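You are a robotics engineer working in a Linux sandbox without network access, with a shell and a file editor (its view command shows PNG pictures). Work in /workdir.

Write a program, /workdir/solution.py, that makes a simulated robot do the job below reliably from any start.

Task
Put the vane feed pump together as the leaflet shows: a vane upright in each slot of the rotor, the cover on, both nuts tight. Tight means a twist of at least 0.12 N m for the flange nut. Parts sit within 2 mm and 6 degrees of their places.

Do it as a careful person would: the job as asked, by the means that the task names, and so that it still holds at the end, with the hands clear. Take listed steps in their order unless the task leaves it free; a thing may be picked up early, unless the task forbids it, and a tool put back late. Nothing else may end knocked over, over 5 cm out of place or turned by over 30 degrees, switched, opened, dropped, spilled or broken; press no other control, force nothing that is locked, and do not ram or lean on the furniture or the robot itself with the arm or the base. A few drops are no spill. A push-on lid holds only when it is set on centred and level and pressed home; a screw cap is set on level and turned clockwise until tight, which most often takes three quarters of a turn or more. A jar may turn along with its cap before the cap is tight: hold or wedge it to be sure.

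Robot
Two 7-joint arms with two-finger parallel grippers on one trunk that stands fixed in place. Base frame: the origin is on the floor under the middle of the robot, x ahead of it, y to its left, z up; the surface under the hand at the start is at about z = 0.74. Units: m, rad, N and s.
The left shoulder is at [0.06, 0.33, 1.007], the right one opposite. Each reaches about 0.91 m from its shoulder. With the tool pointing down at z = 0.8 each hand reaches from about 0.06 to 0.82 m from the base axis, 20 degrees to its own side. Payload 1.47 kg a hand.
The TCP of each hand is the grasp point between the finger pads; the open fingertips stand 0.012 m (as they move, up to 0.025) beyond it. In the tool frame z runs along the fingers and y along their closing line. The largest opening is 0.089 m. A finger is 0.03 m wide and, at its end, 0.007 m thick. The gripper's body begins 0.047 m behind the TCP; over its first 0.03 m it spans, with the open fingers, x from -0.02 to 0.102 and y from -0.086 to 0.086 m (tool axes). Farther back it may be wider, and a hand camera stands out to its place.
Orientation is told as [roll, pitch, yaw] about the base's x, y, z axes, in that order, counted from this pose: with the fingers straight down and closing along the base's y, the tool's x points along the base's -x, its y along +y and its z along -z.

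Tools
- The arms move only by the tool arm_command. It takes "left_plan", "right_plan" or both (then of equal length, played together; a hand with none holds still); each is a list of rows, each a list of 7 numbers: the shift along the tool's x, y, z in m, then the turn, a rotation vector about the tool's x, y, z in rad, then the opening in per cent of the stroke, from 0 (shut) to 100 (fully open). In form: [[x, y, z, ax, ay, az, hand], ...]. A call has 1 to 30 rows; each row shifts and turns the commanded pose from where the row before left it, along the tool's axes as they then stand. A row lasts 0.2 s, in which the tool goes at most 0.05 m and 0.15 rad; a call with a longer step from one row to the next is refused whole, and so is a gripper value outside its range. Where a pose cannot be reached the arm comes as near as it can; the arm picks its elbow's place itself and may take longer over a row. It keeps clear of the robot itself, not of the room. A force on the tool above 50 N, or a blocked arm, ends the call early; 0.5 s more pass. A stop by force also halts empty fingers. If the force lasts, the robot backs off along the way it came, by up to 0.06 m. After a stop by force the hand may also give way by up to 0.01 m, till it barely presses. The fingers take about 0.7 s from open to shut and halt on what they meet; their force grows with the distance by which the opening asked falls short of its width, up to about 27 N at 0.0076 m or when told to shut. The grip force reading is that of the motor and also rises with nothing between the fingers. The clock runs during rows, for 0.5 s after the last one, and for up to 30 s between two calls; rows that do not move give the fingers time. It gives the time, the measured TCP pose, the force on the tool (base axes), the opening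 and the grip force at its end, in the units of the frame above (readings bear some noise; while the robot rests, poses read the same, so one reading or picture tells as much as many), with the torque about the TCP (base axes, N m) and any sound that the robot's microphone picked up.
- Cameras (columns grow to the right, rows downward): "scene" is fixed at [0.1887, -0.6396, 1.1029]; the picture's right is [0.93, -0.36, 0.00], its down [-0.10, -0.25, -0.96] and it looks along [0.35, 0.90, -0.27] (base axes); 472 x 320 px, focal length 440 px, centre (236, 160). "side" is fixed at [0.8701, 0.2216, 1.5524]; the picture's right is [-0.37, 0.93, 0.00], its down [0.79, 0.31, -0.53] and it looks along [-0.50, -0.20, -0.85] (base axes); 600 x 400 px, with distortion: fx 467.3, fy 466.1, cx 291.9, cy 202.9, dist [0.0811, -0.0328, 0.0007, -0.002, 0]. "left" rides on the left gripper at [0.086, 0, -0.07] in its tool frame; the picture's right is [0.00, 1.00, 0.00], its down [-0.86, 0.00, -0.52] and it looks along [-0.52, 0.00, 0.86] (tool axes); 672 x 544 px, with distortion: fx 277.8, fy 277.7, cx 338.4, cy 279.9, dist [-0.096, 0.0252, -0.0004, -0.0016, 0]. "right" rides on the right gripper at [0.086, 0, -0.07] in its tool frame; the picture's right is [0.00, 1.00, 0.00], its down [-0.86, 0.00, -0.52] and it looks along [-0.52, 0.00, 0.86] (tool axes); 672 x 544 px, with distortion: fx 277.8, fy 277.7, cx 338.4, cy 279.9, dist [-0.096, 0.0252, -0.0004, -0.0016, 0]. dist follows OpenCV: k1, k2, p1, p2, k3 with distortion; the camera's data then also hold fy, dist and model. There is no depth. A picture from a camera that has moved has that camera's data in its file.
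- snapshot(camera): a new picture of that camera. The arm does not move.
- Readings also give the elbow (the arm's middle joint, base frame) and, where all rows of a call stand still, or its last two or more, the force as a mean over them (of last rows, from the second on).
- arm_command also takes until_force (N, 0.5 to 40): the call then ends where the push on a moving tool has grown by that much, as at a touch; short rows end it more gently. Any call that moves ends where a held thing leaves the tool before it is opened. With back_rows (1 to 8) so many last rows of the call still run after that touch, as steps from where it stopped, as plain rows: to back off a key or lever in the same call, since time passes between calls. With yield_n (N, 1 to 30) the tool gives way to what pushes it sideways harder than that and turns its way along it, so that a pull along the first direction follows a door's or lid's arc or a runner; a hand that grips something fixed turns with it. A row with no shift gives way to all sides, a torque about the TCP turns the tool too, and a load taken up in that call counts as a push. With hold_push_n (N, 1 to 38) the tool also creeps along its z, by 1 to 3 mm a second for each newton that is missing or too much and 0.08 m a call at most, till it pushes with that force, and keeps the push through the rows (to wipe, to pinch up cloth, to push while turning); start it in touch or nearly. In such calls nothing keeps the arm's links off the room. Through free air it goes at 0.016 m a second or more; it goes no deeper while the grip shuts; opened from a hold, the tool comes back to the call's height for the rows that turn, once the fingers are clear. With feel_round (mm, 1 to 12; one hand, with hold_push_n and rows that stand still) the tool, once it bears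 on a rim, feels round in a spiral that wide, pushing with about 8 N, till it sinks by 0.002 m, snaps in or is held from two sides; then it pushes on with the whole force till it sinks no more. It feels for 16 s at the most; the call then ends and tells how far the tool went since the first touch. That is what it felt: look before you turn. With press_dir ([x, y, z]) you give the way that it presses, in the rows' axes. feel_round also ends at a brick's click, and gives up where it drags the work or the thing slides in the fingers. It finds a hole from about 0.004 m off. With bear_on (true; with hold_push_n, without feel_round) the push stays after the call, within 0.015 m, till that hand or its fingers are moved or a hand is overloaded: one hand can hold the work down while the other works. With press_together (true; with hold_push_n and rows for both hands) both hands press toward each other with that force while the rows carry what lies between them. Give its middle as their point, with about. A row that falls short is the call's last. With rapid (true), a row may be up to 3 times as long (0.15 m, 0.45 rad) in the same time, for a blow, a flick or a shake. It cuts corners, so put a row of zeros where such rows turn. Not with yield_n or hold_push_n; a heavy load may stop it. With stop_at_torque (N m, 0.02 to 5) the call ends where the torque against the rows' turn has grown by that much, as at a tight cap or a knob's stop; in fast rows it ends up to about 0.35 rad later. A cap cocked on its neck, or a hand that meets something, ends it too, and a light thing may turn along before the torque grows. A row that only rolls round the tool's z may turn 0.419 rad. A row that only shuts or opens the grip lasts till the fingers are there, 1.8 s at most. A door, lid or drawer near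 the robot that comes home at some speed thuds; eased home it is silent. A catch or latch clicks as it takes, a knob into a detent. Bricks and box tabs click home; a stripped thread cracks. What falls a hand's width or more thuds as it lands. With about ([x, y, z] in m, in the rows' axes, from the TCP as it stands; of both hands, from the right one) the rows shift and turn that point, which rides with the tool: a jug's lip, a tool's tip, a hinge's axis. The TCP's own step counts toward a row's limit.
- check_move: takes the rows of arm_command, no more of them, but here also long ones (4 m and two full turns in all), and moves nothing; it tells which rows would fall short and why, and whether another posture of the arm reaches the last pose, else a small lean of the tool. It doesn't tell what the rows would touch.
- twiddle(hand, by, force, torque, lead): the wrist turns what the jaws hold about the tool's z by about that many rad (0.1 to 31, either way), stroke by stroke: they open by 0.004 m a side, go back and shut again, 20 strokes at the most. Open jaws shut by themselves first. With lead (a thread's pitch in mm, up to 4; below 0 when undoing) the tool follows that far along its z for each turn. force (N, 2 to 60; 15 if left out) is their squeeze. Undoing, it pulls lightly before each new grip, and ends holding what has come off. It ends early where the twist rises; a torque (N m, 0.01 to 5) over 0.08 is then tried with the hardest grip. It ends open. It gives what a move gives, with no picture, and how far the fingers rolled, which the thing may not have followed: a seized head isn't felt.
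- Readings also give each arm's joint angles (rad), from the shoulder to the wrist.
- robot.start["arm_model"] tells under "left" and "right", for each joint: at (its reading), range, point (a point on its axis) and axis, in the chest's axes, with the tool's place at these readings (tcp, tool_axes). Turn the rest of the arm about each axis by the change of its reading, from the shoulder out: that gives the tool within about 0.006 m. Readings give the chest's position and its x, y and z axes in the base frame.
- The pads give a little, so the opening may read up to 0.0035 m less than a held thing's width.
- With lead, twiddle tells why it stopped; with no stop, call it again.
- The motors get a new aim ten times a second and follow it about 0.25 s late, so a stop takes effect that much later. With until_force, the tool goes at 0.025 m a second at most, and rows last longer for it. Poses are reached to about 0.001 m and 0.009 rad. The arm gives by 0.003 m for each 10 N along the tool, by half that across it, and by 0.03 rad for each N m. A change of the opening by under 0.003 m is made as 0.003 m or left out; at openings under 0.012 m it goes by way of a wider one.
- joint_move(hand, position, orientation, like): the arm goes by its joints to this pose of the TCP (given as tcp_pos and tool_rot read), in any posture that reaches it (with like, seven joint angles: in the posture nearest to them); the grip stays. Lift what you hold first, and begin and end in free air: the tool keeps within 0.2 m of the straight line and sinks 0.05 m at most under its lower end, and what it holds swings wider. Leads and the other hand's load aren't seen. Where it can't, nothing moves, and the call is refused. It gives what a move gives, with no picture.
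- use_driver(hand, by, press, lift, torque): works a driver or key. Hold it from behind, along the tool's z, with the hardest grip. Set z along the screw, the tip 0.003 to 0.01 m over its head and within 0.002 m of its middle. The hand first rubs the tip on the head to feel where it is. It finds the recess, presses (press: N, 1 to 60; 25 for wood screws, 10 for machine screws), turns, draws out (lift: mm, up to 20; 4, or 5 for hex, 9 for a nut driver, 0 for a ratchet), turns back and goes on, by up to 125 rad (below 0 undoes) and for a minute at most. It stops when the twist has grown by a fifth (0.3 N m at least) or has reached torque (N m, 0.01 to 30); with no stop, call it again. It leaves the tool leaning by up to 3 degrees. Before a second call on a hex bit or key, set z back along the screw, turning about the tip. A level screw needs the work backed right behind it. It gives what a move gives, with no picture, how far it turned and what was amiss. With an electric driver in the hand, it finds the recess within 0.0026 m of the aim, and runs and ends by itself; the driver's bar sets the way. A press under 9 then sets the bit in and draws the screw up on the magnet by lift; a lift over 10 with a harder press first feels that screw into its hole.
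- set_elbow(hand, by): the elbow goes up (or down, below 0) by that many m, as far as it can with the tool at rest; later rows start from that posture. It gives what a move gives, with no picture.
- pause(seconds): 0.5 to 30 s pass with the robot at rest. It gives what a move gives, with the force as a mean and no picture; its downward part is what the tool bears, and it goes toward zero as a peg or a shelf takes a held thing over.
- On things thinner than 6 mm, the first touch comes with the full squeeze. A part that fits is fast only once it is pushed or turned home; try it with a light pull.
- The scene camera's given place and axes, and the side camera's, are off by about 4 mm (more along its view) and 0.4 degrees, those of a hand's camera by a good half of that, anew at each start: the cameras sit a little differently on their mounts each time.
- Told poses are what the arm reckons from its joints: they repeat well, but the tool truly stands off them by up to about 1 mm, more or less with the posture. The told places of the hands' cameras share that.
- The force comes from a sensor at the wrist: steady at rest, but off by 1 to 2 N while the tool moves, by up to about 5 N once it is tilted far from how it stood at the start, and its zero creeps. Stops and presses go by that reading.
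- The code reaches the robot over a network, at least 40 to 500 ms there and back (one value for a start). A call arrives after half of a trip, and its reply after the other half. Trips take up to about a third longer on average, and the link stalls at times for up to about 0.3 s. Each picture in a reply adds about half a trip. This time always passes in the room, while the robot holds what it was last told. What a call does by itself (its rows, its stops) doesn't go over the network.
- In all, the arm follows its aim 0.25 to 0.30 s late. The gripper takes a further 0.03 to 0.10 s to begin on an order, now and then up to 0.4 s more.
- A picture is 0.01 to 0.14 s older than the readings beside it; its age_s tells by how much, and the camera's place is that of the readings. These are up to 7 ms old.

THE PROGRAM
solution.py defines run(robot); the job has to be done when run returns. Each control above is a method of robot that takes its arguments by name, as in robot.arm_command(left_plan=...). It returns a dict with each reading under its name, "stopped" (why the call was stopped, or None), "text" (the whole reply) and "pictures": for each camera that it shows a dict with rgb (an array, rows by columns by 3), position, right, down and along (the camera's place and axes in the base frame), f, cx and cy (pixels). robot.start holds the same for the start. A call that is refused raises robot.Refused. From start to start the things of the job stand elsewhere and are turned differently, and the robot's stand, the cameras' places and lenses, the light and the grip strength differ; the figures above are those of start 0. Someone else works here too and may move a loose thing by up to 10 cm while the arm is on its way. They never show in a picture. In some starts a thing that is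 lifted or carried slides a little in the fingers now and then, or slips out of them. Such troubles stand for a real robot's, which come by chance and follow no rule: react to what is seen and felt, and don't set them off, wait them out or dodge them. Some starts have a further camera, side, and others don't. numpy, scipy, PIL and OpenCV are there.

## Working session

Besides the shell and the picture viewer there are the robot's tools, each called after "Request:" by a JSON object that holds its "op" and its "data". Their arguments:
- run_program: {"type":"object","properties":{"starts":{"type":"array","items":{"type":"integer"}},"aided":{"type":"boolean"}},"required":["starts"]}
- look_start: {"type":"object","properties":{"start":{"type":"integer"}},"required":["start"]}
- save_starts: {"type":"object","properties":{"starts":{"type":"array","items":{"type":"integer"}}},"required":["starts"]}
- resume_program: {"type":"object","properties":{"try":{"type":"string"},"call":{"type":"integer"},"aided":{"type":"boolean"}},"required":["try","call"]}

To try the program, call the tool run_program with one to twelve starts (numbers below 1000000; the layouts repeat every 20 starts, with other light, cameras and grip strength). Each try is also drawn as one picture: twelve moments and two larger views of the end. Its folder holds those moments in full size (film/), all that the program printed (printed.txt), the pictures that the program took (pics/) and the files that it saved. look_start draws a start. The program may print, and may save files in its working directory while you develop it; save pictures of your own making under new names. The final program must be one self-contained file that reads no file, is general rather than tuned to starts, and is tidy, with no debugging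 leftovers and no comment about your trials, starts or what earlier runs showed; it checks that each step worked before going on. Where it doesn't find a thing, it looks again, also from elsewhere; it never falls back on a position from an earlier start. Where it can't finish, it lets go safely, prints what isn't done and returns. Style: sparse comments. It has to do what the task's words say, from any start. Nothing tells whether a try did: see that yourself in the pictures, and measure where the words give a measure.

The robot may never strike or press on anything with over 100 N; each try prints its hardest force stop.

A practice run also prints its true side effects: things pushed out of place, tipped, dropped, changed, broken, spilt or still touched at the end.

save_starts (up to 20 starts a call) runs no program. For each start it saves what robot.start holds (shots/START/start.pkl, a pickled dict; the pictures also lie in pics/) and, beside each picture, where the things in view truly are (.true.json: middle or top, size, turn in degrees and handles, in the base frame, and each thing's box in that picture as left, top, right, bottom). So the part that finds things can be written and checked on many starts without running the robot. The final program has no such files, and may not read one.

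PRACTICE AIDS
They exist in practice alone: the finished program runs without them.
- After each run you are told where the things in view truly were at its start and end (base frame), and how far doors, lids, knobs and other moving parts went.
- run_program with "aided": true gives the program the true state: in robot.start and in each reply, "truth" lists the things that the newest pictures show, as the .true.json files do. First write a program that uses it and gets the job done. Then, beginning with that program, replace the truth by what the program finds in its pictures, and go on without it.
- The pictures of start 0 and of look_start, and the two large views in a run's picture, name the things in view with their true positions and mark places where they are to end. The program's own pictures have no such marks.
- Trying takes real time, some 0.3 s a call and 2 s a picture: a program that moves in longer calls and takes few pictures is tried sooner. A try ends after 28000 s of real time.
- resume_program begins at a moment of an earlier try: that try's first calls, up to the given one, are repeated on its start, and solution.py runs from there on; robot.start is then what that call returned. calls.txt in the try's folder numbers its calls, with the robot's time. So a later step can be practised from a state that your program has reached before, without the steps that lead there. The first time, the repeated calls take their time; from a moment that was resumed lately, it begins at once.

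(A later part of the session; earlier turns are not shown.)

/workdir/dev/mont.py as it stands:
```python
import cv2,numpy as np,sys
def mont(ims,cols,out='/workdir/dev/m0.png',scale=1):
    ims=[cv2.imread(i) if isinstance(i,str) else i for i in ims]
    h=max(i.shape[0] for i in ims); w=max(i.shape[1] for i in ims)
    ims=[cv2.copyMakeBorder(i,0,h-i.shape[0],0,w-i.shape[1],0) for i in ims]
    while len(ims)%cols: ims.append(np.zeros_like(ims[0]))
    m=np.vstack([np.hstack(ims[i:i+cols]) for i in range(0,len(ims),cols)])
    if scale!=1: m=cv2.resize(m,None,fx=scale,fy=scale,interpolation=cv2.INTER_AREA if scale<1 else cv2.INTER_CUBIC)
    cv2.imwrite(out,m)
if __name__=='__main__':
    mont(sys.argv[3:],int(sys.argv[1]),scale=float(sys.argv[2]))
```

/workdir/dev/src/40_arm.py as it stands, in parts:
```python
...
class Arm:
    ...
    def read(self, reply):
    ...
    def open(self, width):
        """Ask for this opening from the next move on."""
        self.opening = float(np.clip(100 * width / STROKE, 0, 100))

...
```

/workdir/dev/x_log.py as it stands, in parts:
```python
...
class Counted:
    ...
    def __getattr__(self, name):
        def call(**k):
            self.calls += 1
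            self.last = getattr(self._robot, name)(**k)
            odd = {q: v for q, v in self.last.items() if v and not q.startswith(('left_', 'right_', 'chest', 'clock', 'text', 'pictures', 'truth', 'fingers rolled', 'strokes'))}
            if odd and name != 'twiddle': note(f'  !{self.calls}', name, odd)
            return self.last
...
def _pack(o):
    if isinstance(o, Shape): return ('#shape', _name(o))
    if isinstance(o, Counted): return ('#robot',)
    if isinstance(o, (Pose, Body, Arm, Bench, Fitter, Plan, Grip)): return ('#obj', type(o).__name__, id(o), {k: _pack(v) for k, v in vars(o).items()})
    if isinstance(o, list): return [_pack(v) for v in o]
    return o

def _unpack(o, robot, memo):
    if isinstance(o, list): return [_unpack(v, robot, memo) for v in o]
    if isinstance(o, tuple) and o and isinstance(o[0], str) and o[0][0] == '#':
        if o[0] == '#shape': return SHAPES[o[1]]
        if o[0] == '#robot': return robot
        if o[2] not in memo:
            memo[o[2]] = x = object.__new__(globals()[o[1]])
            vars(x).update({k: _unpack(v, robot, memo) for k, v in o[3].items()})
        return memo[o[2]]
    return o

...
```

Request:
{"op": "run_program", "data": {"starts": [7,0]}}

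```text
start 7: the program ran to its end; ended at 269 s after 169 calls; force stops 0; side effects: none; picture: runs/014_start7/film.png
truly, at the start (base frame, m): liner ring middle [0.52, 0.085, 0.761], turned -180.0 degrees; slotted rotor middle [0.382, 0.045, 0.755], turned 166.0 degrees; bronze vane middle [0.439, 0.108, 0.761], turned -131.0 degrees; bronze vane middle [0.386, -0.173, 0.743], turned -104.0 degrees; bronze vane middle [0.443, -0.188, 0.761], turned -51.0 degrees; bronze vane middle [0.51, -0.134, 0.761], turned 32.0 degrees; feed pump cover middle [0.412, -0.093, 0.77], turned 67.0 degrees; flange nut middle [0.514, -0.193, 0.758], turned 0.0 degrees; flange nut middle [0.384, 0.099, 0.746], turned -118.0 degrees; folded grey t-shirt middle [0.523, 0.351, 0.769], turned -89.0 degrees; folded grey t-shirt middle [0.541, 0.356, 0.749], turned -91.0 degrees; brown carton left bottom flap middle [0.425, -0.345, 0.748], turned to 0.0 degrees (shut 90.0, open 0.0); brown carton left wall middle [0.51, -0.345, 0.748], turned to 2.0 degrees (shut 90.0, open 0.0); feed pump housing middle [0.545, -0.025, 0.795], turned -90.0 degrees; brown carton front bottom flap middle [0.421, -0.375, 0.742], turned to 0.0 degrees (shut 90.0, open 0.0); short job board middle [0.51, -0.025, 0.746], turned -90.0 degrees
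truly, at the end (base frame, m): liner ring middle [0.546, -0.025, 0.811], turned -120.0 degrees; slotted rotor middle [0.548, -0.025, 0.811], turned 1.0 degrees; bronze vane middle [0.534, -0.025, 0.811], turned 179.0 degrees; bronze vane middle [0.509, 0.117, 0.755], turned 75.0 degrees; bronze vane middle [0.562, -0.025, 0.811], turned 1.0 degrees; bronze vane middle [0.548, -0.04, 0.811], turned 92.0 degrees; feed pump cover middle [0.412, -0.093, 0.77], turned 67.0 degrees; flange nut middle [0.514, -0.193, 0.758], turned 0.0 degrees; flange nut middle [0.384, 0.099, 0.746], turned -118.0 degrees; feed pump housing middle [0.545, -0.025, 0.795], turned -90.0 degrees; short job board middle [0.51, -0.025, 0.746], turned -90.0 degrees; folded grey t-shirt middle [0.523, 0.351, 0.769], turned -89.0 degrees; folded grey t-shirt middle [0.541, 0.356, 0.749], turned -91.0 degrees; feed pump leaflet middle [0.762, -0.069, 0.873], turned -87.0 degrees; brown carton left bottom flap middle [0.425, -0.345, 0.748], turned to 0.0 degrees (shut 90.0, open 0.0); brown carton front bottom flap middle [0.421, -0.375, 0.742], turned to 0.0 degrees (shut 90.0, open 0.0)
truly, parts that move: brown carton left bottom flap turns from 90 (shut) to 0 (open) degrees: 0 at the start, 0 to 0 on the way, 0 at the end; brown carton left wall turns from 90 (shut) to 0 (open) degrees: 2 at the start, 2 to 2 on the way, 2 at the end; brown carton front bottom flap turns from 90 (shut) to 0 (open) degrees: 0 at the start, 0 to 0 on the way, 0 at the end; brown carton left top flap turns from 90 (shut) to 0 (open) degrees: 0 at the start, 0 to 0 on the way, 0 at the end; brown carton back bottom flap turns from 90 (shut) to 0 (open) degrees: 0 at the start, 0 to 0 on the way, 0 at the end
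TROUBLE PicklingError("Can't pickle <class '<run_path>.Arm'>: import of module '<run_path>' failed")

start 0: the program ran to its end; ended at 815 s after 318 calls; force stops 0; side effects: none; picture: runs/014_start0/film.png
truly, at the start (base frame, m): liner ring middle [0.601, 0.211, 0.761], turned -92.0 degrees; slotted rotor middle [0.405, 0.177, 0.761], turned 170.0 degrees; bronze vane middle [0.453, 0.137, 0.761], turned 174.0 degrees; bronze vane middle [0.638, -0.04, 0.749], turned 155.0 degrees; bronze vane middle [0.629, 0.09, 0.749], turned 136.0 degrees; bronze vane middle [0.47, -0.088, 0.761], turned -66.0 degrees; feed pump cover middle [0.57, -0.065, 0.77], turned -90.0 degrees; flange nut middle [0.64, 0.155, 0.748], turned 91.0 degrees; flange nut middle [0.473, 0.233, 0.758], turned 35.0 degrees; brown carton left wall middle [0.51, -0.245, 0.748], turned to 2.0 degrees (shut 90.0, open 0.0); brown carton left bottom flap middle [0.425, -0.245, 0.748], turned to 0.0 degrees (shut 90.0, open 0.0); feed pump housing middle [0.545, 0.075, 0.795], turned -90.0 degrees; brown carton left top flap middle [0.595, -0.245, 0.748], turned to 0.0 degrees (shut 90.0, open 0.0); brown carton middle [0.51, -0.275, 0.742], turned -90.0 degrees; short job board middle [0.51, 0.075, 0.746], turned -90.0 degrees; brown carton front bottom flap middle [0.421, -0.275, 0.742], turned to 0.0 degrees (shut 90.0, open 0.0)
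truly, at the end (base frame, m): liner ring middle [0.546, 0.075, 0.811], turned -131.0 degrees; slotted rotor middle [0.547, 0.075, 0.811], turned 90.0 degrees; bronze vane middle [0.547, 0.061, 0.811], turned -91.0 degrees; bronze vane middle [0.534, 0.075, 0.811], turned -179.0 degrees; bronze vane middle [0.547, 0.09, 0.811], turned 89.0 degrees; bronze vane middle [0.561, 0.076, 0.811], turned 0.0 degrees; feed pump cover middle [0.546, 0.075, 0.83], turned -90.0 degrees; flange nut middle [0.545, 0.118, 0.828], turned 36.0 degrees; flange nut middle [0.545, 0.032, 0.828], turned -116.0 degrees; brown carton back bottom flap middle [0.421, -0.425, 0.751], turned to 0.0 degrees (shut 90.0, open 0.0); brown carton front bottom flap middle [0.421, -0.275, 0.742], turned to 0.0 degrees (shut 90.0, open 0.0); brown carton left bottom flap middle [0.425, -0.245, 0.748], turned to 0.0 degrees (shut 90.0, open 0.0); folded grey t-shirt middle [0.523, 0.451, 0.769], turned -89.0 degrees; brown carton back wall middle [0.51, -0.425, 0.751], turned to 178.0 degrees (shut 90.0, open 0.0); brown carton middle [0.51, -0.275, 0.742], turned -90.0 degrees; brown carton left wall middle [0.51, -0.245, 0.748], turned to 2.0 degrees (shut 90.0, open 0.0)
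truly, parts that move: brown carton left wall turns from 90 (shut) to 0 (open) degrees: 2 at the start, 2 to 2 on the way, 2 at the end; brown carton left bottom flap turns from 90 (shut) to 0 (open) degrees: 0 at the start, 0 to 0 on the way, 0 at the end; brown carton left top flap turns from 90 (shut) to 0 (open) degrees: 0 at the start, 0 to 0 on the way, 0 at the end; brown carton front bottom flap turns from 90 (shut) to 0 (open) degrees: 0 at the start, 0 to 0 on the way, 0 at the end; brown carton back bottom flap turns from 90 (shut) to 0 (open) degrees: 0 at the start, 0 to 0 on the way, 0 at the end; brown carton back wall turns from 90 (shut) to 0 (open) degrees: 178 at the start, 178 to 178 on the way, 178 at the end; brown carton front top flap turns from 90 (shut) to 0 (open) degrees: 0 at the start, 0 to 0 on the way, 0 at the end
DONE 318
```

```bash
cd /workdir; cat runs/014_start0/log.txt | cut -c1-200
```

```text
  !1 arm_command {"left joints allow a turn about the tool's z of": [2.269, -6.283]}
  !2 arm_command {"right joints allow a turn about the tool's z of": [5.236, -0.698]}
[v0]  !4 arm_command {"right joints allow a turn about the tool's z of": [5.76, -1.047]}
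[v1]  !6 arm_command {"right joints allow a turn about the tool's z of": [4.363, -2.443]}
[v2]  !8 arm_command {"right joints allow a turn about the tool's z of": [2.793, -4.014]}
[v3]  !10 arm_command {"right joints allow a turn about the tool's z of": [3.142, -3.491]}
[v4]  !12 arm_command {"right joints allow a turn about the tool's z of": [4.189, -5.061]}
  !13 arm_command {"left joints allow a turn about the tool's z of": [0.524, -5.585]}
[v5]  !15 arm_command {"left joints allow a turn about the tool's z of": [0.524, -6.109]}
[v6]  !17 arm_command {"left joints allow a turn about the tool's z of": [1.92, -4.887]}
[v7]  !19 arm_command {"left joints allow a turn about the tool's z of": [3.491, -3.142]}
[v8]  !21 arm_command {"left joints allow a turn about the tool's z of": [3.142, -3.491]}
[v9]  spot cover [569.82 -65.66 751.99] 0.01 0.85
  spot liner ring [601.1  210.66 760.32] 0.03 0.79
  spot rotor [404.82 176.65 760.9 ] 0.02 0.87
  spot flange nut [639.61 154.46 748.  ] 99.7 0.7
  spot flange nut [472.87 232.54 757.96] 0.0 0.8
  spot vane [469.8  -88.32 760.98] 0.0 0.8
  spot vane [452.78 136.62 760.97] 0.0 0.86
  spot vane [637.93 -40.38 748.99] 0.0 0.85
  spot vane [629.3   89.77 748.96] 0.01 0.8
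<22>LINER RING plan_fit left [601.1  210.66 760.32] cost 0.08 grip 0.0 lift 0.0
<22>  !23 arm_command {"left joints allow a turn about the tool's z of": [2.967, -3.665]}
[v10]  locate [-0.03  0.11  1.04 -0.   -0.    0.69] 0.72
  !25 arm_command {"left joints allow a turn about the tool's z of": [2.967, -3.665]}
[v11]  locate [ 0.16  0.16 -0.41  0.   -0.    2.97] 0.84
  !27 arm_command {"left joints allow a turn about the tool's z of": [3.665, -3.665]}
  !28 arm_command {"left joints allow a turn about the tool's z of": [3.665, -3.665]}
  at part [-0.12 -0.38  0.21 -0.09 -0.01  0.19] False
  !29 arm_command {"left joints allow a turn about the tool's z of": [3.665, -3.665]}
  gripped 54.1 54.0 [-0.2 -0.2  0.4]
  !30 arm_command {"left joints allow a turn about the tool's z of": [3.665, -3.665]}
  !31 arm_command {"left joints allow a turn about the tool's z of": [2.967, -3.665]}
<31>  !32 arm_command {"left joints allow a turn about the tool's z of": [2.618, -4.014]}
[v12]  hand [-0.25  0.01  0.11  0.03 -0.14  0.1 ] 0.82 housing [-0.03  0.07  0.03  0.   -0.    0.02] 0.79
  !34 arm_command {"left joints allow a turn about the tool's z of": [2.618, -4.014]}
  stray [-0.21 -0.25  0.  ]
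  !35 arm_command {"left joints allow a turn about the tool's z of": [2.618, -4.014]}
  down [-0.04 -0.45  0.22  0.03 -0.02  0.05] False [-0.3  0.8  1.7] 54.1
  !36 arm_command {"left joints allow a turn about the tool's z of": [2.618, -4.014]}
  !37 arm_command {"left joints allow a turn about the tool's z of": [2.618, -4.014]}
  !38 arm_command {"left joints allow a turn about the tool's z of": [2.618, -4.014]}
  !39 arm_command {"left joints allow a turn about the tool's z of": [2.618, -4.014]}
  !40 arm_command {'stopped': "stopped in row 6 (left hand): the force on the tool changed by as much as was asked; the commanded pose now lies on the row's line, as far along as the tool got", "left 
  pressed -0.22 True [-0.2 -0.2  0.9] 43.2
  !41 arm_command {"left joints allow a turn about the tool's z of": [2.618, -4.014]}
  !42 arm_command {"left joints allow a turn about the tool's z of": [2.618, -4.014]}
  !43 arm_command {"left joints allow a turn about the tool's z of": [2.618, -4.014]}
[v13]  check [ 0.55  0.14  0.08  0.57 -0.54 -0.98] 0.68 0.81 [[0. 1. 1. 0.]]
<44>ROTOR plan_fit left [404.82 176.65 760.9 ] cost 0.33 grip 0.0 lift 6.7
<44>  !45 arm_command {"left joints allow a turn about the tool's z of": [4.189, -2.793]}
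[v14]  locate [ 0.04 -0.   -1.72  0.    0.    0.01] 0.91
  !47 arm_command {"left joints allow a turn about the tool's z of": [4.014, -2.618]}
[v15]  locate [-0.33 -0.08  0.78  0.   -0.01  0.11] 0.87
  !49 arm_command {"left joints allow a turn about the tool's z of": [3.142, -3.491]}
  !50 arm_command {"left joints allow a turn about the tool's z of": [3.142, -3.665]}
  at part [-0.78  0.39  0.27  0.11  0.08 -0.04] False
  !51 arm_command {"left joints allow a turn about the tool's z of": [3.142, -3.665]}
  gripped 38.4 38.6 [ 0.1 -0.2  0.3]
  !52 arm_command {"left joints allow a turn about the tool's z of": [3.142, -3.491]}
  !53 arm_command {"left joints allow a turn about the tool's z of": [4.189, -2.618]}
<53>  !54 arm_command {"left joints allow a turn about the tool's z of": [1.92, -4.887]}
[v16]  hand [-0.01  0.02 -0.2  -0.17  1.16  0.11] 0.91 housing [-0.22  0.02 -0.17 -0.02  0.01  0.14] 0.76
  !56 arm_command {"left joints allow a turn about the tool's z of": [1.92, -4.712]}
  stray [-1.14 -1.34  0.  ]
  !57 arm_command {"left joints allow a turn about the tool's z of": [1.92, -4.887]}
  down [-0.52 -0.29 -8.15 -0.05  0.23 -0.01] False [-1.5  0.4  3.3] 38.4
  !58 arm_command {"left joints allow a turn about the tool's z of": [1.92, -4.712]}
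  !59 arm_command {"left joints allow a turn about the tool's z of": [1.92, -4.712]}
  !60 arm_command {"left joints allow a turn about the tool's z of": [1.92, -4.887]}
  !61 arm_command {"left joints allow a turn about the tool's z of": [1.92, -4.887]}
  !62 arm_command {'stopped': "stopped in row 6 (left hand): the force on the tool changed by as much as was asked; the commanded pose now lies on the row's line, as far along as the tool got", "left 
  pressed -0.08 True [0.  0.  0.7] 20.0
  !63 arm_command {"left joints allow a turn about the tool's z of": [1.92, -4.887]}
  !64 arm_command {"left joints allow a turn about the tool's z of": [1.92, -4.712]}
  !65 arm_command {"left joints allow a turn about the tool's z of": [1.745, -4.887]}
[v17]  check [ 0.34  0.   -0.02 -0.19  0.06  0.08] 0.8 0.79 [[0. 1. 1. 0.]]
<66>VANE plan_fit left [469.8  -88.32 760.98] cost 0.21 grip 0.0 lift 8.11
<66>  !67 arm_command {"left joints allow a turn about the tool's z of": [2.443, -4.189]}
[v18]  locate [-0.07 -0.11 -0.08 -0.    0.    4.87] 0.98
  !69 arm_command {"left joints allow a turn about the tool's z of": [3.316, -4.014]}
[v19]  locate [-0.48 -0.11 -0.21  0.   -0.   -3.09] 1.0
  !71 arm_command {"left joints allow a turn about the tool's z of": [3.316, -4.014]}
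  !72 arm_command {"left joints allow a turn about the tool's z of": [3.316, -4.014]}
  at part [ 0.37  0.7   0.18  0.    0.11 -0.06] False
  !73 arm_command {"left joints allow a turn about the tool's z of": [3.316, -4.014]}
  gripped 6.0 6.0 [ 0.  -0.2  0.2]
  !74 arm_command {"left joints allow a turn about the tool's z of": [3.316, -4.014]}
  !75 arm_command {"left joints allow a turn about the tool's z of": [2.618, -4.014]}
<75>  !76 arm_command {"left joints allow a turn about the tool's z of": [3.491, -3.316]}
[v20]  hand [-0.15 -0.   -0.19  0.   -0.36 -0.02] 0.93 housing [-0.32  0.02 -0.28  0.    0.01  0.24] 0.65
  rotor [ 0.07 -0.12  0.    0.   -0.   -0.94] 0.91
  !78 arm_command {"left joints allow a turn about the tool's z of": [3.491, -3.316]}
  stray [-0.6  -0.19  0.  ]
  !79 arm_command {"left joints allow a turn about the tool's z of": [3.491, -3.316]}
  down [ 0.35  0.08 -8.43  0.12 -0.18 -0.08] False [ 0.2 -0.2  0.4] 6.0
  !80 arm_command {"left joints allow a turn about the tool's z of": [3.491, -3.316]}
  nudged [ 0.14  0.19  7.68 -0.    0.52  0.05] False [ 2.8 -1.   0.1]
  !81 arm_command {"left joints allow a turn about the tool's z of": [3.491, -3.316]}
  !82 arm_command {"left joints allow a turn about the tool's z of": [3.491, -3.316]}
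  !83 arm_command {"left joints allow a turn about the tool's z of": [3.491, -3.316]}
  !84 arm_command {"left joints allow a turn about the tool's z of": [3.491, -3.316]}
  !85 arm_command {'stopped': "stopped in row 6 (left hand): the force on the tool changed by as much as was asked; the commanded pose now lies on the row's line, as far along as the tool got", "left 
  pressed 0.15 True [-0.2 -0.1  0.8] 0.0
  !86 arm_command {"left joints allow a turn about the tool's z of": [3.491, -3.316]}
  !87 arm_command {"left joints allow a turn about the tool's z of": [3.316, -3.316]}
  !88 arm_command {"left joints allow a turn about the tool's z of": [3.491, -3.316]}
[v21]  check [-0.11  0.13 -0.   -0.03  0.02 -0.37] 0.63 0.72 [[1. 0. 0. 0.]]
<89>VANE plan_fit left [452.78 136.62 760.97] cost 0.75 grip 0.0 lift 8.11
<89>  !90 arm_command {"left joints allow a turn about the tool's z of": [0.175, -6.283]}
[v22]  locate [ 2.64  0.32 -0.1  -0.    0.    0.85] 0.67
  !92 arm_command {"left joints allow a turn about the tool's z of": [0.175, -6.283]}
[v23]  locate [-2.61  0.16 -0.42  0.   -0.   -0.77] 0.96
  !94 arm_command {"left joints allow a turn about the tool's z of": [0.175, -6.283]}
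  !95 arm_command {"left joints allow a turn about the tool's z of": [0.175, -6.283]}
  at part [ 0.78 -0.98 -0.2   0.11 -0.    0.19] False
  !96 arm_command {"left joints allow a turn about the tool's z of": [0.175, -6.283]}
  gripped 6.0 6.0 [ 0.1 -0.2  0.3]
  !97 arm_command {"left joints allow a turn about the tool's z of": [0.175, -6.283]}
  !98 arm_command {"left joints allow a turn about the tool's z of": [0.175, -5.76]}
<98>  !99 arm_command {"left joints allow a turn about the tool's z of": [1.92, -4.712]}
[v24]  hand [-0.15  0.   -0.14 -0.01 -1.11  0.07] 0.82 housing [-0.01 -0.03 -0.3  -0.    0.01  0.12] 0.79
  rotor [-0.27 -0.05  0.01  0.   -0.   -0.81] 0.85
  !101 arm_command {"left joints allow a turn about the tool's z of": [1.92, -4.887]}
  stray [-0.81 -0.28  0.  ]
  !102 arm_command {"left joints allow a turn about the tool's z of": [1.92, -4.887]}
  down [ 0.04  0.21 -8.26  0.23  0.21  0.09] False [ 0.2 -0.1  0. ] 6.0
  !103 arm_command {"left joints allow a turn about the tool's z of": [1.92, -4.887]}
  nudged [ 0.28  0.47  8.45 -0.35  1.31 -0.01] False [ 1.1 -0.2 -0.3]
  !104 arm_command {"left joints allow a turn about the tool's z of": [1.92, -4.887]}
  !105 arm_command {"left joints allow a turn about the tool's z of": [1.92, -4.887]}
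  !106 arm_command {"left joints allow a turn about the tool's z of": [1.92, -4.712]}
  !107 arm_command {"left joints allow a turn about the tool's z of": [1.92, -4.712]}
  !108 arm_command {'stopped': "stopped in row 6 (left hand): the force on the tool changed by as much as was asked; the commanded pose now lies on the row's line, as far along as the tool got", "left
  pressed 0.06 True [-0.2 -0.1  0.8] 0.0
  !109 arm_command {"left joints allow a turn about the tool's z of": [1.92, -4.712]}
  !110 arm_command {"left joints allow a turn about the tool's z of": [1.92, -4.712]}
  !111 arm_command {"left joints allow a turn about the tool's z of": [1.745, -4.887]}
[v25]  check [ 0.31  0.06  0.01 -0.32  0.12 -4.37] 0.88 0.78 [[1. 0. 0. 0.]]
<112>VANE plan_fit right [637.93 -40.38 748.99] cost 2.25 grip 0.3 lift 8.11
<112>  !113 arm_command {"left joints allow a turn about the tool's z of": [3.316, -5.934]}
  !114 arm_command {"right joints allow a turn about the tool's z of": [5.76, -0.698]}
[v26]  locate [-1.92  0.03 -0.05 -0.   -0.   -1.71] 0.82
  !116 arm_command {"right joints allow a turn about the tool's z of": [5.76, -1.047]}
[v27]  locate [ 2.06 -0.03 -0.39 -0.    0.    0.6 ] 0.96
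  !118 arm_command {"right joints allow a turn about the tool's z of": [5.76, -1.047]}
  !119 arm_command {"right joints allow a turn about the tool's z of": [5.76, -1.047]}
  at part [ 1.8  -0.84 -0.21  0.24  0.18  0.32] False
  !120 arm_command {"right joints allow a turn about the tool's z of": [5.76, -1.047]}
  gripped 6.0 6.0 [-0.2 -0.2  0.1]
  !121 arm_command {"right joints allow a turn about the tool's z of": [5.76, -1.047]}
  !122 arm_command {"right joints allow a turn about the tool's z of": [5.76, -0.698]}
<122>  !123 arm_command {"right joints allow a turn about the tool's z of": [5.934, -0.524]}
[v28]  hand [-0.16  0.18 -0.   -0.03  0.28  0.18] 0.96 housing [ 0.13 -0.39 -0.01  0.01 -0.01 -0.02] 0.73
  rotor [-0.28 -0.02 -0.01 -0.   -0.   -0.76] 0.55
  !125 arm_command {"right joints allow a turn about the tool's z of": [5.934, -0.524]}
  stray [-1.47 -0.59  0.  ]
  !126 arm_command {"right joints allow a turn about the tool's z of": [5.934, -0.524]}
  down [ 0.14  0.2  -7.92 -0.14  0.17  0.24] False [-0.1  0.  -0.2] 6.0
  !127 arm_command {"right joints allow a turn about the tool's z of": [5.934, -0.524]}
  nudged [ 0.82 -0.64  8.44 -0.11  0.11 -0.06] False [ 0.  -0.4 -0.2]
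  !128 arm_command {"right joints allow a turn about the tool's z of": [5.934, -0.524]}
  !129 arm_command {"right joints allow a turn about the tool's z of": [5.934, -0.524]}
  !130 arm_command {"right joints allow a turn about the tool's z of": [5.934, -0.524]}
  !131 arm_command {"right joints allow a turn about the tool's z of": [5.934, -0.524]}
  !132 arm_command {'stopped': "stopped in row 6 (right hand): the force on the tool changed by as much as was asked; the commanded pose now lies on the row's line, as far along as the tool got", "rig
  pressed 0.17 True [ 0.3 -0.1  0.4] 0.0
  !133 arm_command {"right joints allow a turn about the tool's z of": [5.934, -0.524]}
  !134 arm_command {"right joints allow a turn about the tool's z of": [5.934, -0.524]}
  !135 arm_command {"right joints allow a turn about the tool's z of": [5.934, -0.524]}
[v29]  check [-0.57 -0.63  0.04  0.17  0.47  2.94] 0.77 0.71 [[1. 0. 0. 0.]]
<136>VANE plan_fit left [629.3   89.77 748.96] cost 3.31 grip 1.8 lift 5.11
<136>  !137 arm_command {"right joints allow a turn about the tool's z of": [6.283, -2.269]}
  !138 arm_command {"left joints allow a turn about the tool's z of": [6.109, -0.524]}
[v30]  locate [ 0.55  0.15 -0.29  0.    0.   -3.24] 0.99
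  !140 arm_command {"left joints allow a turn about the tool's z of": [6.283, -0.698]}
[v31]  locate [ 0.08 -0.06 -0.15 -0.    0.    1.02] 1.0
  !142 arm_command {"left joints allow a turn about the tool's z of": [6.283, -0.698]}
  !143 arm_command {"left joints allow a turn about the tool's z of": [6.283, -0.698]}
  at part [ 0.86  0.71  0.37  0.13  0.   -0.14] False
  !144 arm_command {"left joints allow a turn about the tool's z of": [6.283, -0.698]}
  gripped 6.0 6.0 [ 0.2 -0.2  0.3]
  !145 arm_command {"left joints allow a turn about the tool's z of": [6.283, -0.698]}
  !146 arm_command {"left joints allow a turn about the tool's z of": [6.109, -0.698]}
<146>  !147 arm_command {"left joints allow a turn about the tool's z of": [5.236, -1.571]}
[v32]  hand [-0.1   0.89 -0.52 -0.2  -1.03  0.73] 0.56 housing [ 0.02  0.07 -0.32 -0.   -0.    0.01] 0.74
  rotor [-0.29  0.03 -0.03 -0.    0.   -0.86] 0.83
  !149 arm_command {"left joints allow a turn about the tool's z of": [5.236, -1.571]}
  stray [-0.49  0.62  0.  ]
  !150 arm_command {'stopped': "stopped in row 8 (left hand): the force on the tool changed by as much as was asked; the commanded pose now lies on the row's line, as far along as the tool got", "left
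< truncated lines 191-221 >
...5  0.21  0.16 -0.04  0.1 ] False [ 0.1  0.  -1. ] 22.1
  !174 arm_command {"left joints allow a turn about the tool's z of": [2.618, -4.189]}
  !175 arm_command {"left joints allow a turn about the tool's z of": [2.618, -4.189]}
  !176 arm_command {"left joints allow a turn about the tool's z of": [2.618, -4.189]}
  !177 arm_command {"left joints allow a turn about the tool's z of": [2.618, -4.189]}
  !178 arm_command {"left joints allow a turn about the tool's z of": [2.618, -4.189]}
  pressed 0.0 False [-0.9  0.7  6.1] 0.0
  !179 arm_command {"left joints allow a turn about the tool's z of": [2.618, -4.189]}
  !180 arm_command {"left joints allow a turn about the tool's z of": [2.618, -4.189]}
  !181 arm_command {"left joints allow a turn about the tool's z of": [2.443, -4.189]}
[v37]  check [ 0.1  -0.42 -0.27 -0.62  0.04  0.04] 0.73 0.74 [[1. 0. 0. 0.]]
<182>FLANGE NUT plan_fit left [472.87 232.54 757.96] cost 1.2 grip 0.0 lift 0.0
<182>  !183 arm_command {"left joints allow a turn about the tool's z of": [4.189, -2.793]}
[v38]  locate [ 0.3  -0.44  1.21  0.    0.    3.96] 0.85
  !185 arm_command {"left joints allow a turn about the tool's z of": [3.491, -2.793]}
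[v39]  locate [ 0.68 -0.54 -0.03 -0.    0.   -2.18] 0.82
  !187 arm_command {"left joints allow a turn about the tool's z of": [3.491, -2.793]}
  !188 arm_command {"left joints allow a turn about the tool's z of": [3.491, -3.491]}
  at part [-0.67  1.17  0.37 -0.05  0.11 -0.2 ] False
  !189 arm_command {"left joints allow a turn about the tool's z of": [3.491, -3.491]}
  gripped 14.0 14.0 [ 0.1 -0.1  0.4]
  !190 arm_command {"left joints allow a turn about the tool's z of": [3.491, -2.793]}
  !191 arm_command {"left joints allow a turn about the tool's z of": [3.316, -2.618]}
<191>  !192 arm_command {"left joints allow a turn about the tool's z of": [3.142, -4.189]}
[v40]  hand [ 0.08  0.06 -0.    0.02 -0.04  0.17] 0.71 housing [-0.06  1.45 -0.24 -0.   -0.    0.14] 0.87
  !194 arm_command {"left joints allow a turn about the tool's z of": [3.142, -4.189]}
  stray [ 0.17 -0.63  0.  ]
  !195 arm_command {'stopped': "stopped in row 8 (left hand): the force on the tool changed by as much as was asked; the commanded pose now lies on the row's line, as far along as the tool got", "left
  down [ 1.02  0.51 -8.19  0.02  0.35  0.2 ] True [ 0.2 -2.6  1. ] 14.0
  !196 arm_command {"left joints allow a turn about the tool's z of": [3.142, -4.189]}
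  !197 arm_command {"left joints allow a turn about the tool's z of": [3.142, -4.189]}
  !198 arm_command {"left joints allow a turn about the tool's z of": [3.142, -4.189]}
  !199 arm_command {'stopped': "stopped in row 7 (left hand): the force on the tool changed by as much as was asked; the commanded pose now lies on the row's line, as far along as the tool got", "left
  pressed 7.92 True [-0.1  0.   0.9] 10.3
  !200 arm_command {"left joints allow a turn about the tool's z of": [3.142, -4.189]}
  !201 arm_command {"left joints allow a turn about the tool's z of": [3.142, -4.189]}
  !202 arm_command {"left joints allow a turn about the tool's z of": [2.618, -3.665]}
[v41]  check [ 0.11 -0.88 -0.01  0.3   0.28  1.11] 0.84 0.76 [[0. 1. 1. 0.]]
<203>FLANGE NUT plan_shift left [639.61 154.46 748.  ] cost 4.06 grip 4.0 lift 0.0
<203>  !204 arm_command {"left joints allow a turn about the tool's z of": [3.316, -3.491]}
[v42]  locate [ 0.21 -0.03 -0.36  0.   -0.8   0.14] 0.58
  !206 arm_command {"left joints allow a turn about the tool's z of": [4.014, -3.491]}
[v43]  locate [ 0.07  0.42  0.73 -0.    1.46 -0.25] 0.73
  !208 arm_command {"left joints allow a turn about the tool's z of": [4.014, -3.491]}
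  !209 arm_command {"left joints allow a turn about the tool's z of": [4.014, -3.491]}
  at part [-0.38  0.1   0.41 -0.14 -0.11 -0.09] False
  !210 arm_command {"left joints allow a turn about the tool's z of": [4.014, -3.491]}
  gripped 16.8 17.8 [-0.3  0.2  0.4]
  !211 arm_command {"left joints allow a turn about the tool's z of": [4.014, -3.491]}
  !212 arm_command {"left joints allow a turn about the tool's z of": [3.84, -3.491]}
<212>  !213 arm_command {"left joints allow a turn about the tool's z of": [4.014, -3.665]}
  !214 arm_command {"left joints allow a turn about the tool's z of": [4.014, -3.665]}
  !215 arm_command {'stopped': "stopped in row 6 (left hand): the force on the tool changed by as much as was asked; the commanded pose now lies on the row's line, as far along as the tool got", "left
  set down [-1.07  0.1   0.46 -0.02  0.12 -0.49] True [0.  0.3 0.4] 16.8
  !216 arm_command {"left joints allow a turn about the tool's z of": [4.014, -3.665]}
  !217 arm_command {"left joints allow a turn about the tool's z of": [4.014, -3.665]}
  !218 arm_command {"left joints allow a turn about the tool's z of": [3.142, -2.793]}
FLANGE NUT plan_stand left [551.  216.  760.9] cost 0.1 grip 0 lift 0.0
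<218>  !219 arm_command {"left joints allow a turn about the tool's z of": [3.142, -2.793]}
[v44]  locate [-1.17 -0.06 -0.8  -0.   -1.48  0.25] 0.65
  !221 arm_command {"left joints allow a turn about the tool's z of": [3.316, -3.665]}
[v45]  locate [ 0.58  0.03  0.64 -0.    2.33 -0.4 ] 0.74
  !223 arm_command {"left joints allow a turn about the tool's z of": [3.84, -3.491]}
  !224 arm_command {"left joints allow a turn about the tool's z of": [3.84, -3.491]}
  at part [ 0.14 -0.23  0.36  0.    0.11 -0.01] False
  !225 arm_command {"left joints allow a turn about the tool's z of": [3.84, -3.491]}
  gripped 16.1 17.8 [0.1 0.  0.3]
  !226 arm_command {"left joints allow a turn about the tool's z of": [3.84, -3.491]}
  !227 arm_command {"left joints allow a turn about the tool's z of": [3.316, -3.491]}
<227>repose [-0.15  0.52  1.25  2.33 -1.97  1.82  2.41] [ 0.43  0.14 -0.43  0.09 -0.16  0.15] False
  !229 arm_command {"left joints allow a turn about the tool's z of": [5.76, -1.047]}
  !230 arm_command {"left joints allow a turn about the tool's z of": [5.76, -1.047]}
  !231 arm_command {'stopped': "stopped in row 5 (left hand): the force on the tool changed by as much as was asked; the commanded pose now lies on the row's line, as far along as the tool got", "left
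  set down [ 1.21  0.29  0.29 -0.08 -0.01  0.01] True [-0.2  1.6  0.1] 16.1
  !232 arm_command {"left joints allow a turn about the tool's z of": [5.76, -1.047]}
  !233 arm_command {"left joints allow a turn about the tool's z of": [5.76, -1.047]}
  !234 arm_command {"left joints allow a turn about the tool's z of": [5.76, -1.047]}
  !235 arm_command {"left joints allow a turn about the tool's z of": [5.585, -1.222]}
repose [ 0.52  0.18  0.04  1.78 -0.    1.18  0.  ] [ 0.09 -0.05 -0.35 -0.11 -0.17  0.16] False
FLANGE NUT plan_fit left [524.59  62.81 832.3 ] cost 3.38 grip 2.0 lift 0.0
<236>  !237 arm_command {"left joints allow a turn about the tool's z of": [4.014, -2.094]}
[v46]  locate [  1.73  -0.4    1.19   0.     0.   -16.43] 0.82
  !239 arm_command {"left joints allow a turn about the tool's z of": [3.84, -2.618]}
[v47]  locate [ 0.42 -0.19  0.21 -0.    0.   -3.74] 0.82
  !241 arm_command {"left joints allow a turn about the tool's z of": [3.84, -2.618]}
  !242 arm_command {"left joints allow a turn about the tool's z of": [3.665, -2.443]}
FLANGE NUT plan_fit left [526.53  62.96 833.62] cost 7.15 grip 4.8 lift 0.0
<242>  !243 arm_command {"left joints allow a turn about the tool's z of": [3.84, -2.269]}
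[v48]  locate [ 0.08 -0.15  0.39 -0.    0.   -0.3 ] 0.85
  !245 arm_command {"left joints allow a turn about the tool's z of": [4.363, -2.443]}
[v49]  locate [ 0.37  0.07  0.09 -0.   -0.   -0.34] 0.83
  !247 arm_command {"left joints allow a turn about the tool's z of": [4.363, -2.443]}
  !248 arm_command {"left joints allow a turn about the tool's z of": [4.363, -2.443]}
  at part [ 0.44  0.18  0.33  0.01  0.12 -0.13] False
  !249 arm_command {"left joints allow a turn about the tool's z of": [4.363, -2.443]}
  gripped 14.0 14.0 [0.2 0.1 0.4]
  !250 arm_command {"left joints allow a turn about the tool's z of": [4.363, -2.443]}
  !251 arm_command {"left joints allow a turn about the tool's z of": [4.363, -2.443]}
<251>  !252 arm_command {"left joints allow a turn about the tool's z of": [2.443, -3.84]}
[v50]  hand [0.14 0.04 0.48 0.01 0.07 0.05] 0.55 housing [-0.04 -0.2  -0.31  0.01  0.01  0.14] 0.74
  !254 arm_command {"left joints allow a turn about the tool's z of": [2.967, -3.84]}
  stray [0.57 0.28 0.  ]
  !255 arm_command {'stopped': "stopped in row 8 (left hand): the force on the tool changed by as much as was asked; the commanded pose now lies on the row's line, as far along as the tool got", "left
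  down [ 0.43  0.06 -8.92  0.18  0.37 -0.1 ] True [0.7 0.  0.3] 14.0
  !256 arm_command {"left joints allow a turn about the tool's z of": [2.967, -3.84]}
  !257 arm_command {"left joints allow a turn about the tool's z of": [2.967, -3.84]}
  !258 arm_command {"left joints allow a turn about the tool's z of": [2.618, -3.84]}
  !259 arm_command {'stopped': "stopped in row 8 (left hand): the force on the tool changed by as much as was asked; the commanded pose now lies on the row's line, as far along as the tool got", "left
  pressed 7.78 True [-0.5  0.   1.3] 10.3
  !260 arm_command {"left joints allow a turn about the tool's z of": [2.618, -3.84]}
  !261 arm_command {"left joints allow a turn about the tool's z of": [2.967, -3.84]}
  !262 arm_command {"left joints allow a turn about the tool's z of": [2.443, -3.665]}
[v51]  check [-0.12  0.14 -0.03  0.29  1.06 -1.25] 0.78 0.87 [[0. 1. 1. 0.]]
<263>  !264 arm_command {"left joints allow a turn about the tool's z of": [3.665, -3.665]}
[v52]TIGHTEN left 7.92 [ 0.53 -0.28  0.56  0.01 -0.    0.3 ] 0.83
  !266 arm_command {"left joints allow a turn about the tool's z of": [3.665, -3.665]}
  stray [-0.22  0.52  0.  ]
  !267 arm_command {"left joints allow a turn about the tool's z of": [3.665, -3.665]}
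  twiddle 16.0 16.0 7 None [0.  0.3 0.4]
  height [-1.38 -0.11 -4.82  0.75  0.4  17.01]
  !269 arm_command {"left joints allow a turn about the tool's z of": [3.316, -3.491]}
  twiddle 16.0 16.0 7 None [0.4 0.3 0.4]
  height [-1.14 -0.49 -2.52  0.36  0.23 34.09]
  !271 arm_command {"left joints allow a turn about the tool's z of": [2.967, -4.189]}
  twiddle 15.7 7.54 5 the twist at the wrist rose to the torque asked for [0.2 0.2 0.3]
  height [-1.12 -0.27 -0.42  0.85 -0.37 53.11]
  !273 arm_command {"left joints allow a turn about the tool's z of": [2.618, -4.538]}
  !274 arm_command {"left joints allow a turn about the tool's z of": [2.618, -4.538]}
  !275 arm_command {"left joints allow a turn about the tool's z of": [2.618, -4.538]}
  !276 arm_command {"left joints allow a turn about the tool's z of": [2.618, -4.538]}
  pressed -0.97 False [-1.9  2.2  7.4] 10.3
  !277 arm_command {"left joints allow a turn about the tool's z of": [2.618, -4.538]}
  !278 arm_command {"left joints allow a turn about the tool's z of": [2.618, -4.538]}
<278>  !279 arm_command {"left joints allow a turn about the tool's z of": [3.665, -3.142]}
[v53]TIGHTEN left 7.78 [ 0.16  0.13 -0.11  0.01  0.    0.24] 0.73
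  !281 arm_command {"left joints allow a turn about the tool's z of": [3.665, -3.142]}
  stray [-0.16 -0.49  0.  ]
  !282 arm_command {"left joints allow a turn about the tool's z of": [3.665, -3.142]}
  twiddle 16.0 16.0 7 None [0.5 0.3 0.4]
  height [-0.66 -0.38 -4.08  0.02 -0.11 16.97]
  !284 arm_command {"left joints allow a turn about the tool's z of": [3.316, -3.491]}
  twiddle 16.0 16.0 7 None [0.5 0.  0.6]
  height [-0.24  0.09 -1.08  1.05 -0.65 34.39]
  !286 arm_command {"left joints allow a turn about the tool's z of": [3.142, -3.84]}
  twiddle 8.45 4.99 4 the twist at the wrist rose to the torque asked for [0.2 0.  0.6]
  height [ -0.23  -0.13  -0.08  -0.19  -0.09 140.55]
  !288 arm_command {"left joints allow a turn about the tool's z of": [1.222, -5.585]}
  !289 arm_command {"left joints allow a turn about the tool's z of": [1.222, -5.585]}
  !290 arm_command {"left joints allow a turn about the tool's z of": [1.222, -5.585]}
  !291 arm_command {'stopped': "stopped in row 6 (left hand): the force on the tool changed by as much as was asked; the commanded pose now lies on the row's line, as far along as the tool got", "left
  pressed 0.09 True [0.2 0.1 1.5] 10.3
  !292 arm_command {"left joints allow a turn about the tool's z of": [1.222, -5.585]}
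  !293 arm_command {"left joints allow a turn about the tool's z of": [1.222, -5.585]}
<293>  !294 arm_command {"left joints allow a turn about the tool's z of": [3.665, -3.142]}
[v54]TIGHTEN left 0.0 [ 0.51  0.01  0.58 -0.01 -0.01  0.18] 0.72
  !296 arm_command {"left joints allow a turn about the tool's z of": [3.665, -3.142]}
  stray [-0.19  0.52  0.  ]
  !297 arm_command {"left joints allow a turn about the tool's z of": [3.665, -3.142]}
  twiddle 3.02 3.02 2 None [ 0.3 -0.1  0.7]
  height [ -0.58  -0.38   0.91   0.27   0.16 172.69]
  !299 arm_command {"left joints allow a turn about the tool's z of": [0.524, -6.283]}
  twiddle 3.02 0.75 2 the twist at the wrist rose to the torque asked for [ 0.4 -0.1  0.6]
  height [-0.73 -0.63  0.01  0.05  0.16 57.  ]
  !301 arm_command {"left joints allow a turn about the tool's z of": [2.618, -4.189]}
  !302 arm_command {"left joints allow a turn about the tool's z of": [2.618, -4.189]}
  !303 arm_command {"left joints allow a turn about the tool's z of": [2.618, -4.189]}
  !304 arm_command {"left joints allow a turn about the tool's z of": [2.618, -4.189]}
  pressed -0.9 False [-2.1  1.6  7.5] 10.8
  !305 arm_command {"left joints allow a turn about the tool's z of": [2.618, -4.189]}
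  !306 arm_command {"left joints allow a turn about the tool's z of": [2.618, -4.189]}
<306>  !307 arm_command {"left joints allow a turn about the tool's z of": [3.665, -3.142]}
[v55]TIGHTEN left 0.09 [ 0.31  0.22  0.06  0.01 -0.01  0.24] 0.68
  !309 arm_command {"left joints allow a turn about the tool's z of": [3.665, -3.142]}
  stray [-0.41 -0.28  0.  ]
  !310 arm_command {"left joints allow a turn about the tool's z of": [3.665, -3.142]}
  twiddle 3.45 0.35 2 the twist at the wrist rose to the torque asked for [0.4 0.1 0.8]
  height [-0.15 -0.07 -0.51  0.2  -0.07 30.49]
  !312 arm_command {"left joints allow a turn about the tool's z of": [3.142, -3.665]}
  !313 arm_command {"left joints allow a turn about the tool's z of": [3.142, -3.665]}
  !314 arm_command {"left joints allow a turn about the tool's z of": [3.142, -3.665]}
  !315 arm_command {"left joints allow a turn about the tool's z of": [3.142, -3.665]}
  pressed -0.18 False [-0.7  0.7  7.1] 10.3
  !316 arm_command {"left joints allow a turn about the tool's z of": [3.142, -3.665]}
  !317 arm_command {"left joints allow a turn about the tool's z of": [3.142, -3.665]}
  !318 arm_command {"left joints allow a turn about the tool's z of": [4.189, -5.061]}
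```

```bash
cd /workdir; tail -45 runs/014_start7/log.txt | cut -c1-200
```

```text
<151>VANE plan_stand left [ 386.01 -172.69  742.95] cost 0.96 grip 0 lift 0.0
<151>  !152 arm_command {"left joints allow a turn about the tool's z of": [0.698, -5.934]}
[v34]  locate [-0.1  -0.02  0.51  0.    0.29 -0.  ] 0.88
  !154 arm_command {"left joints allow a turn about the tool's z of": [1.222, -5.934]}
[v35]  locate [-0.45  0.28 -0.44  0.   -1.17 -0.  ] 0.88
  !156 arm_command {"left joints allow a turn about the tool's z of": [1.222, -5.934]}
  !157 arm_command {"left joints allow a turn about the tool's z of": [1.222, -5.934]}
  at part [ 0.1   1.23 -0.42  0.11  0.29  0.26] False
  !158 arm_command {"left joints allow a turn about the tool's z of": [1.222, -5.934]}
  gripped 11.6 11.0 [ 0.4 -0.3  0.2]
  !159 arm_command {"left joints allow a turn about the tool's z of": [1.222, -5.934]}
  !160 arm_command {"left joints allow a turn about the tool's z of": [1.222, -5.934]}
<160>refused it found no way there; nothing moved
  !162 arm_command {"left joints allow a turn about the tool's z of": [0.698, -5.934]}
repose [ 1.01  0.4   0.    1.47  0.    1.27 -0.  ] [-0.15  0.01 -0.14 -0.23 -0.    0.08] False
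  !164 arm_command {"left joints allow a turn about the tool's z of": [3.84, -3.491]}
  !165 arm_command {"left joints allow a turn about the tool's z of": [3.84, -3.491]}
  !166 arm_command {'stopped': "stopped in row 6 (left hand): the force on the tool changed by as much as was asked; the commanded pose now lies on the row's line, as far along as the tool got", "left
  set down [ 0.56 -0.89  0.18  0.    0.17 -0.11] True [0.4 0.1 0.2] 11.6
  !167 arm_command {"left joints allow a turn about the tool's z of": [3.84, -3.491]}
  !168 arm_command {"left joints allow a turn about the tool's z of": [3.84, -3.491]}
  !169 arm_command {"left joints allow a turn about the tool's z of": [3.316, -2.967]}
VANE plan_stand left [509. 116. 755.] cost 1.05 grip 0 lift 0.0
Traceback (most recent call last):
  File "solution.py", line 1559, in run
    fitter.assemble()
    ~~~~~~~~~~~~~~~^^
  File "solution.py", line 1453, in assemble
    self.finish()
    ~~~~~~~~~~~^^
  File "solution.py", line 1457, in finish
    self.fit(shape)
    ~~~~~~~~^^^^^^^
  File "solution.py", line 1549, in outer
    return inner(self, *a)
  File "solution.py", line 1419, in fit
    held = self.take(plan)
  File "solution.py", line 1548, in outer
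    checkpoint(self, name, *a)
    ~~~~~~~~~~^^^^^^^^^^^^^^^^
  File "solution.py", line 1531, in checkpoint
    CHECKS[fitter.robot.calls] = __import__('zlib').compress(pickle.dumps(_pack([fitter, *more])))
                                                             ~~~~~~~~~~~~^^^^^^^^^^^^^^^^^^^^^^^^
_pickle.PicklingError: Can't pickle <class '<run_path>.Arm'>: import of module '<run_path>' failed
```

```bash
cd /workdir/dev; python3 - <<'EOF'
p='x_log.py'
s=open(p).read()
s=s.replace("""not q.startswith(('left_', 'right_', 'chest', 'clock', 'text', 'pictures', 'truth', 'fingers rolled', 'strokes'))}""","""not q.startswith(('left', 'right', 'chest', 'clock', 'text', 'pictures', 'truth', 'fingers rolled', 'strokes')) and 'as much as was asked' not in str(v)}""")
s=s.replace("""    if isinstance(o, list): return [_pack(v) for v in o]
""","""    if isinstance(o, list): return [_pack(v) for v in o]
    if isinstance(o, tuple): return ('#tuple', [_pack(v) for v in o])
""")
s=s.replace("""        if o[0] == '#robot': return robot
""","""        if o[0] == '#robot': return robot
        if o[0] == '#tuple': return tuple(_unpack(o[1], robot, memo))
""")
open(p,'w').write(s)
EOF
cat > lg <<'EOF'
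#!/bin/bash
# lg RUN_START [grep pattern]
f=$(ls -d /workdir/runs/$1*|head -1)/log.txt
perl -0pe 's/ *!\d+ arm_command \{("(left|right) joints allow|.stopped.: "stopped in row \d+ \(\w+ hand\): the force on the tool changed)[^\n]*\n//g; s/ +/ /g; s/\[ /[/g; s/ \]/]/g' $f
EOF
chmod +x lg; ./lg 014_start0 | sed -n '/<146>/,/<182>/p' | cut -c1-250; echo; ./lg 014_start7 | head -60 | cut -c1-200; python3 show.py 014_start0 32:45 32:45:n 33:45 30:45 31:45 22:45
```

```text
./lg: line 4: perl: command not found
./lg: line 4: perl: command not found
```

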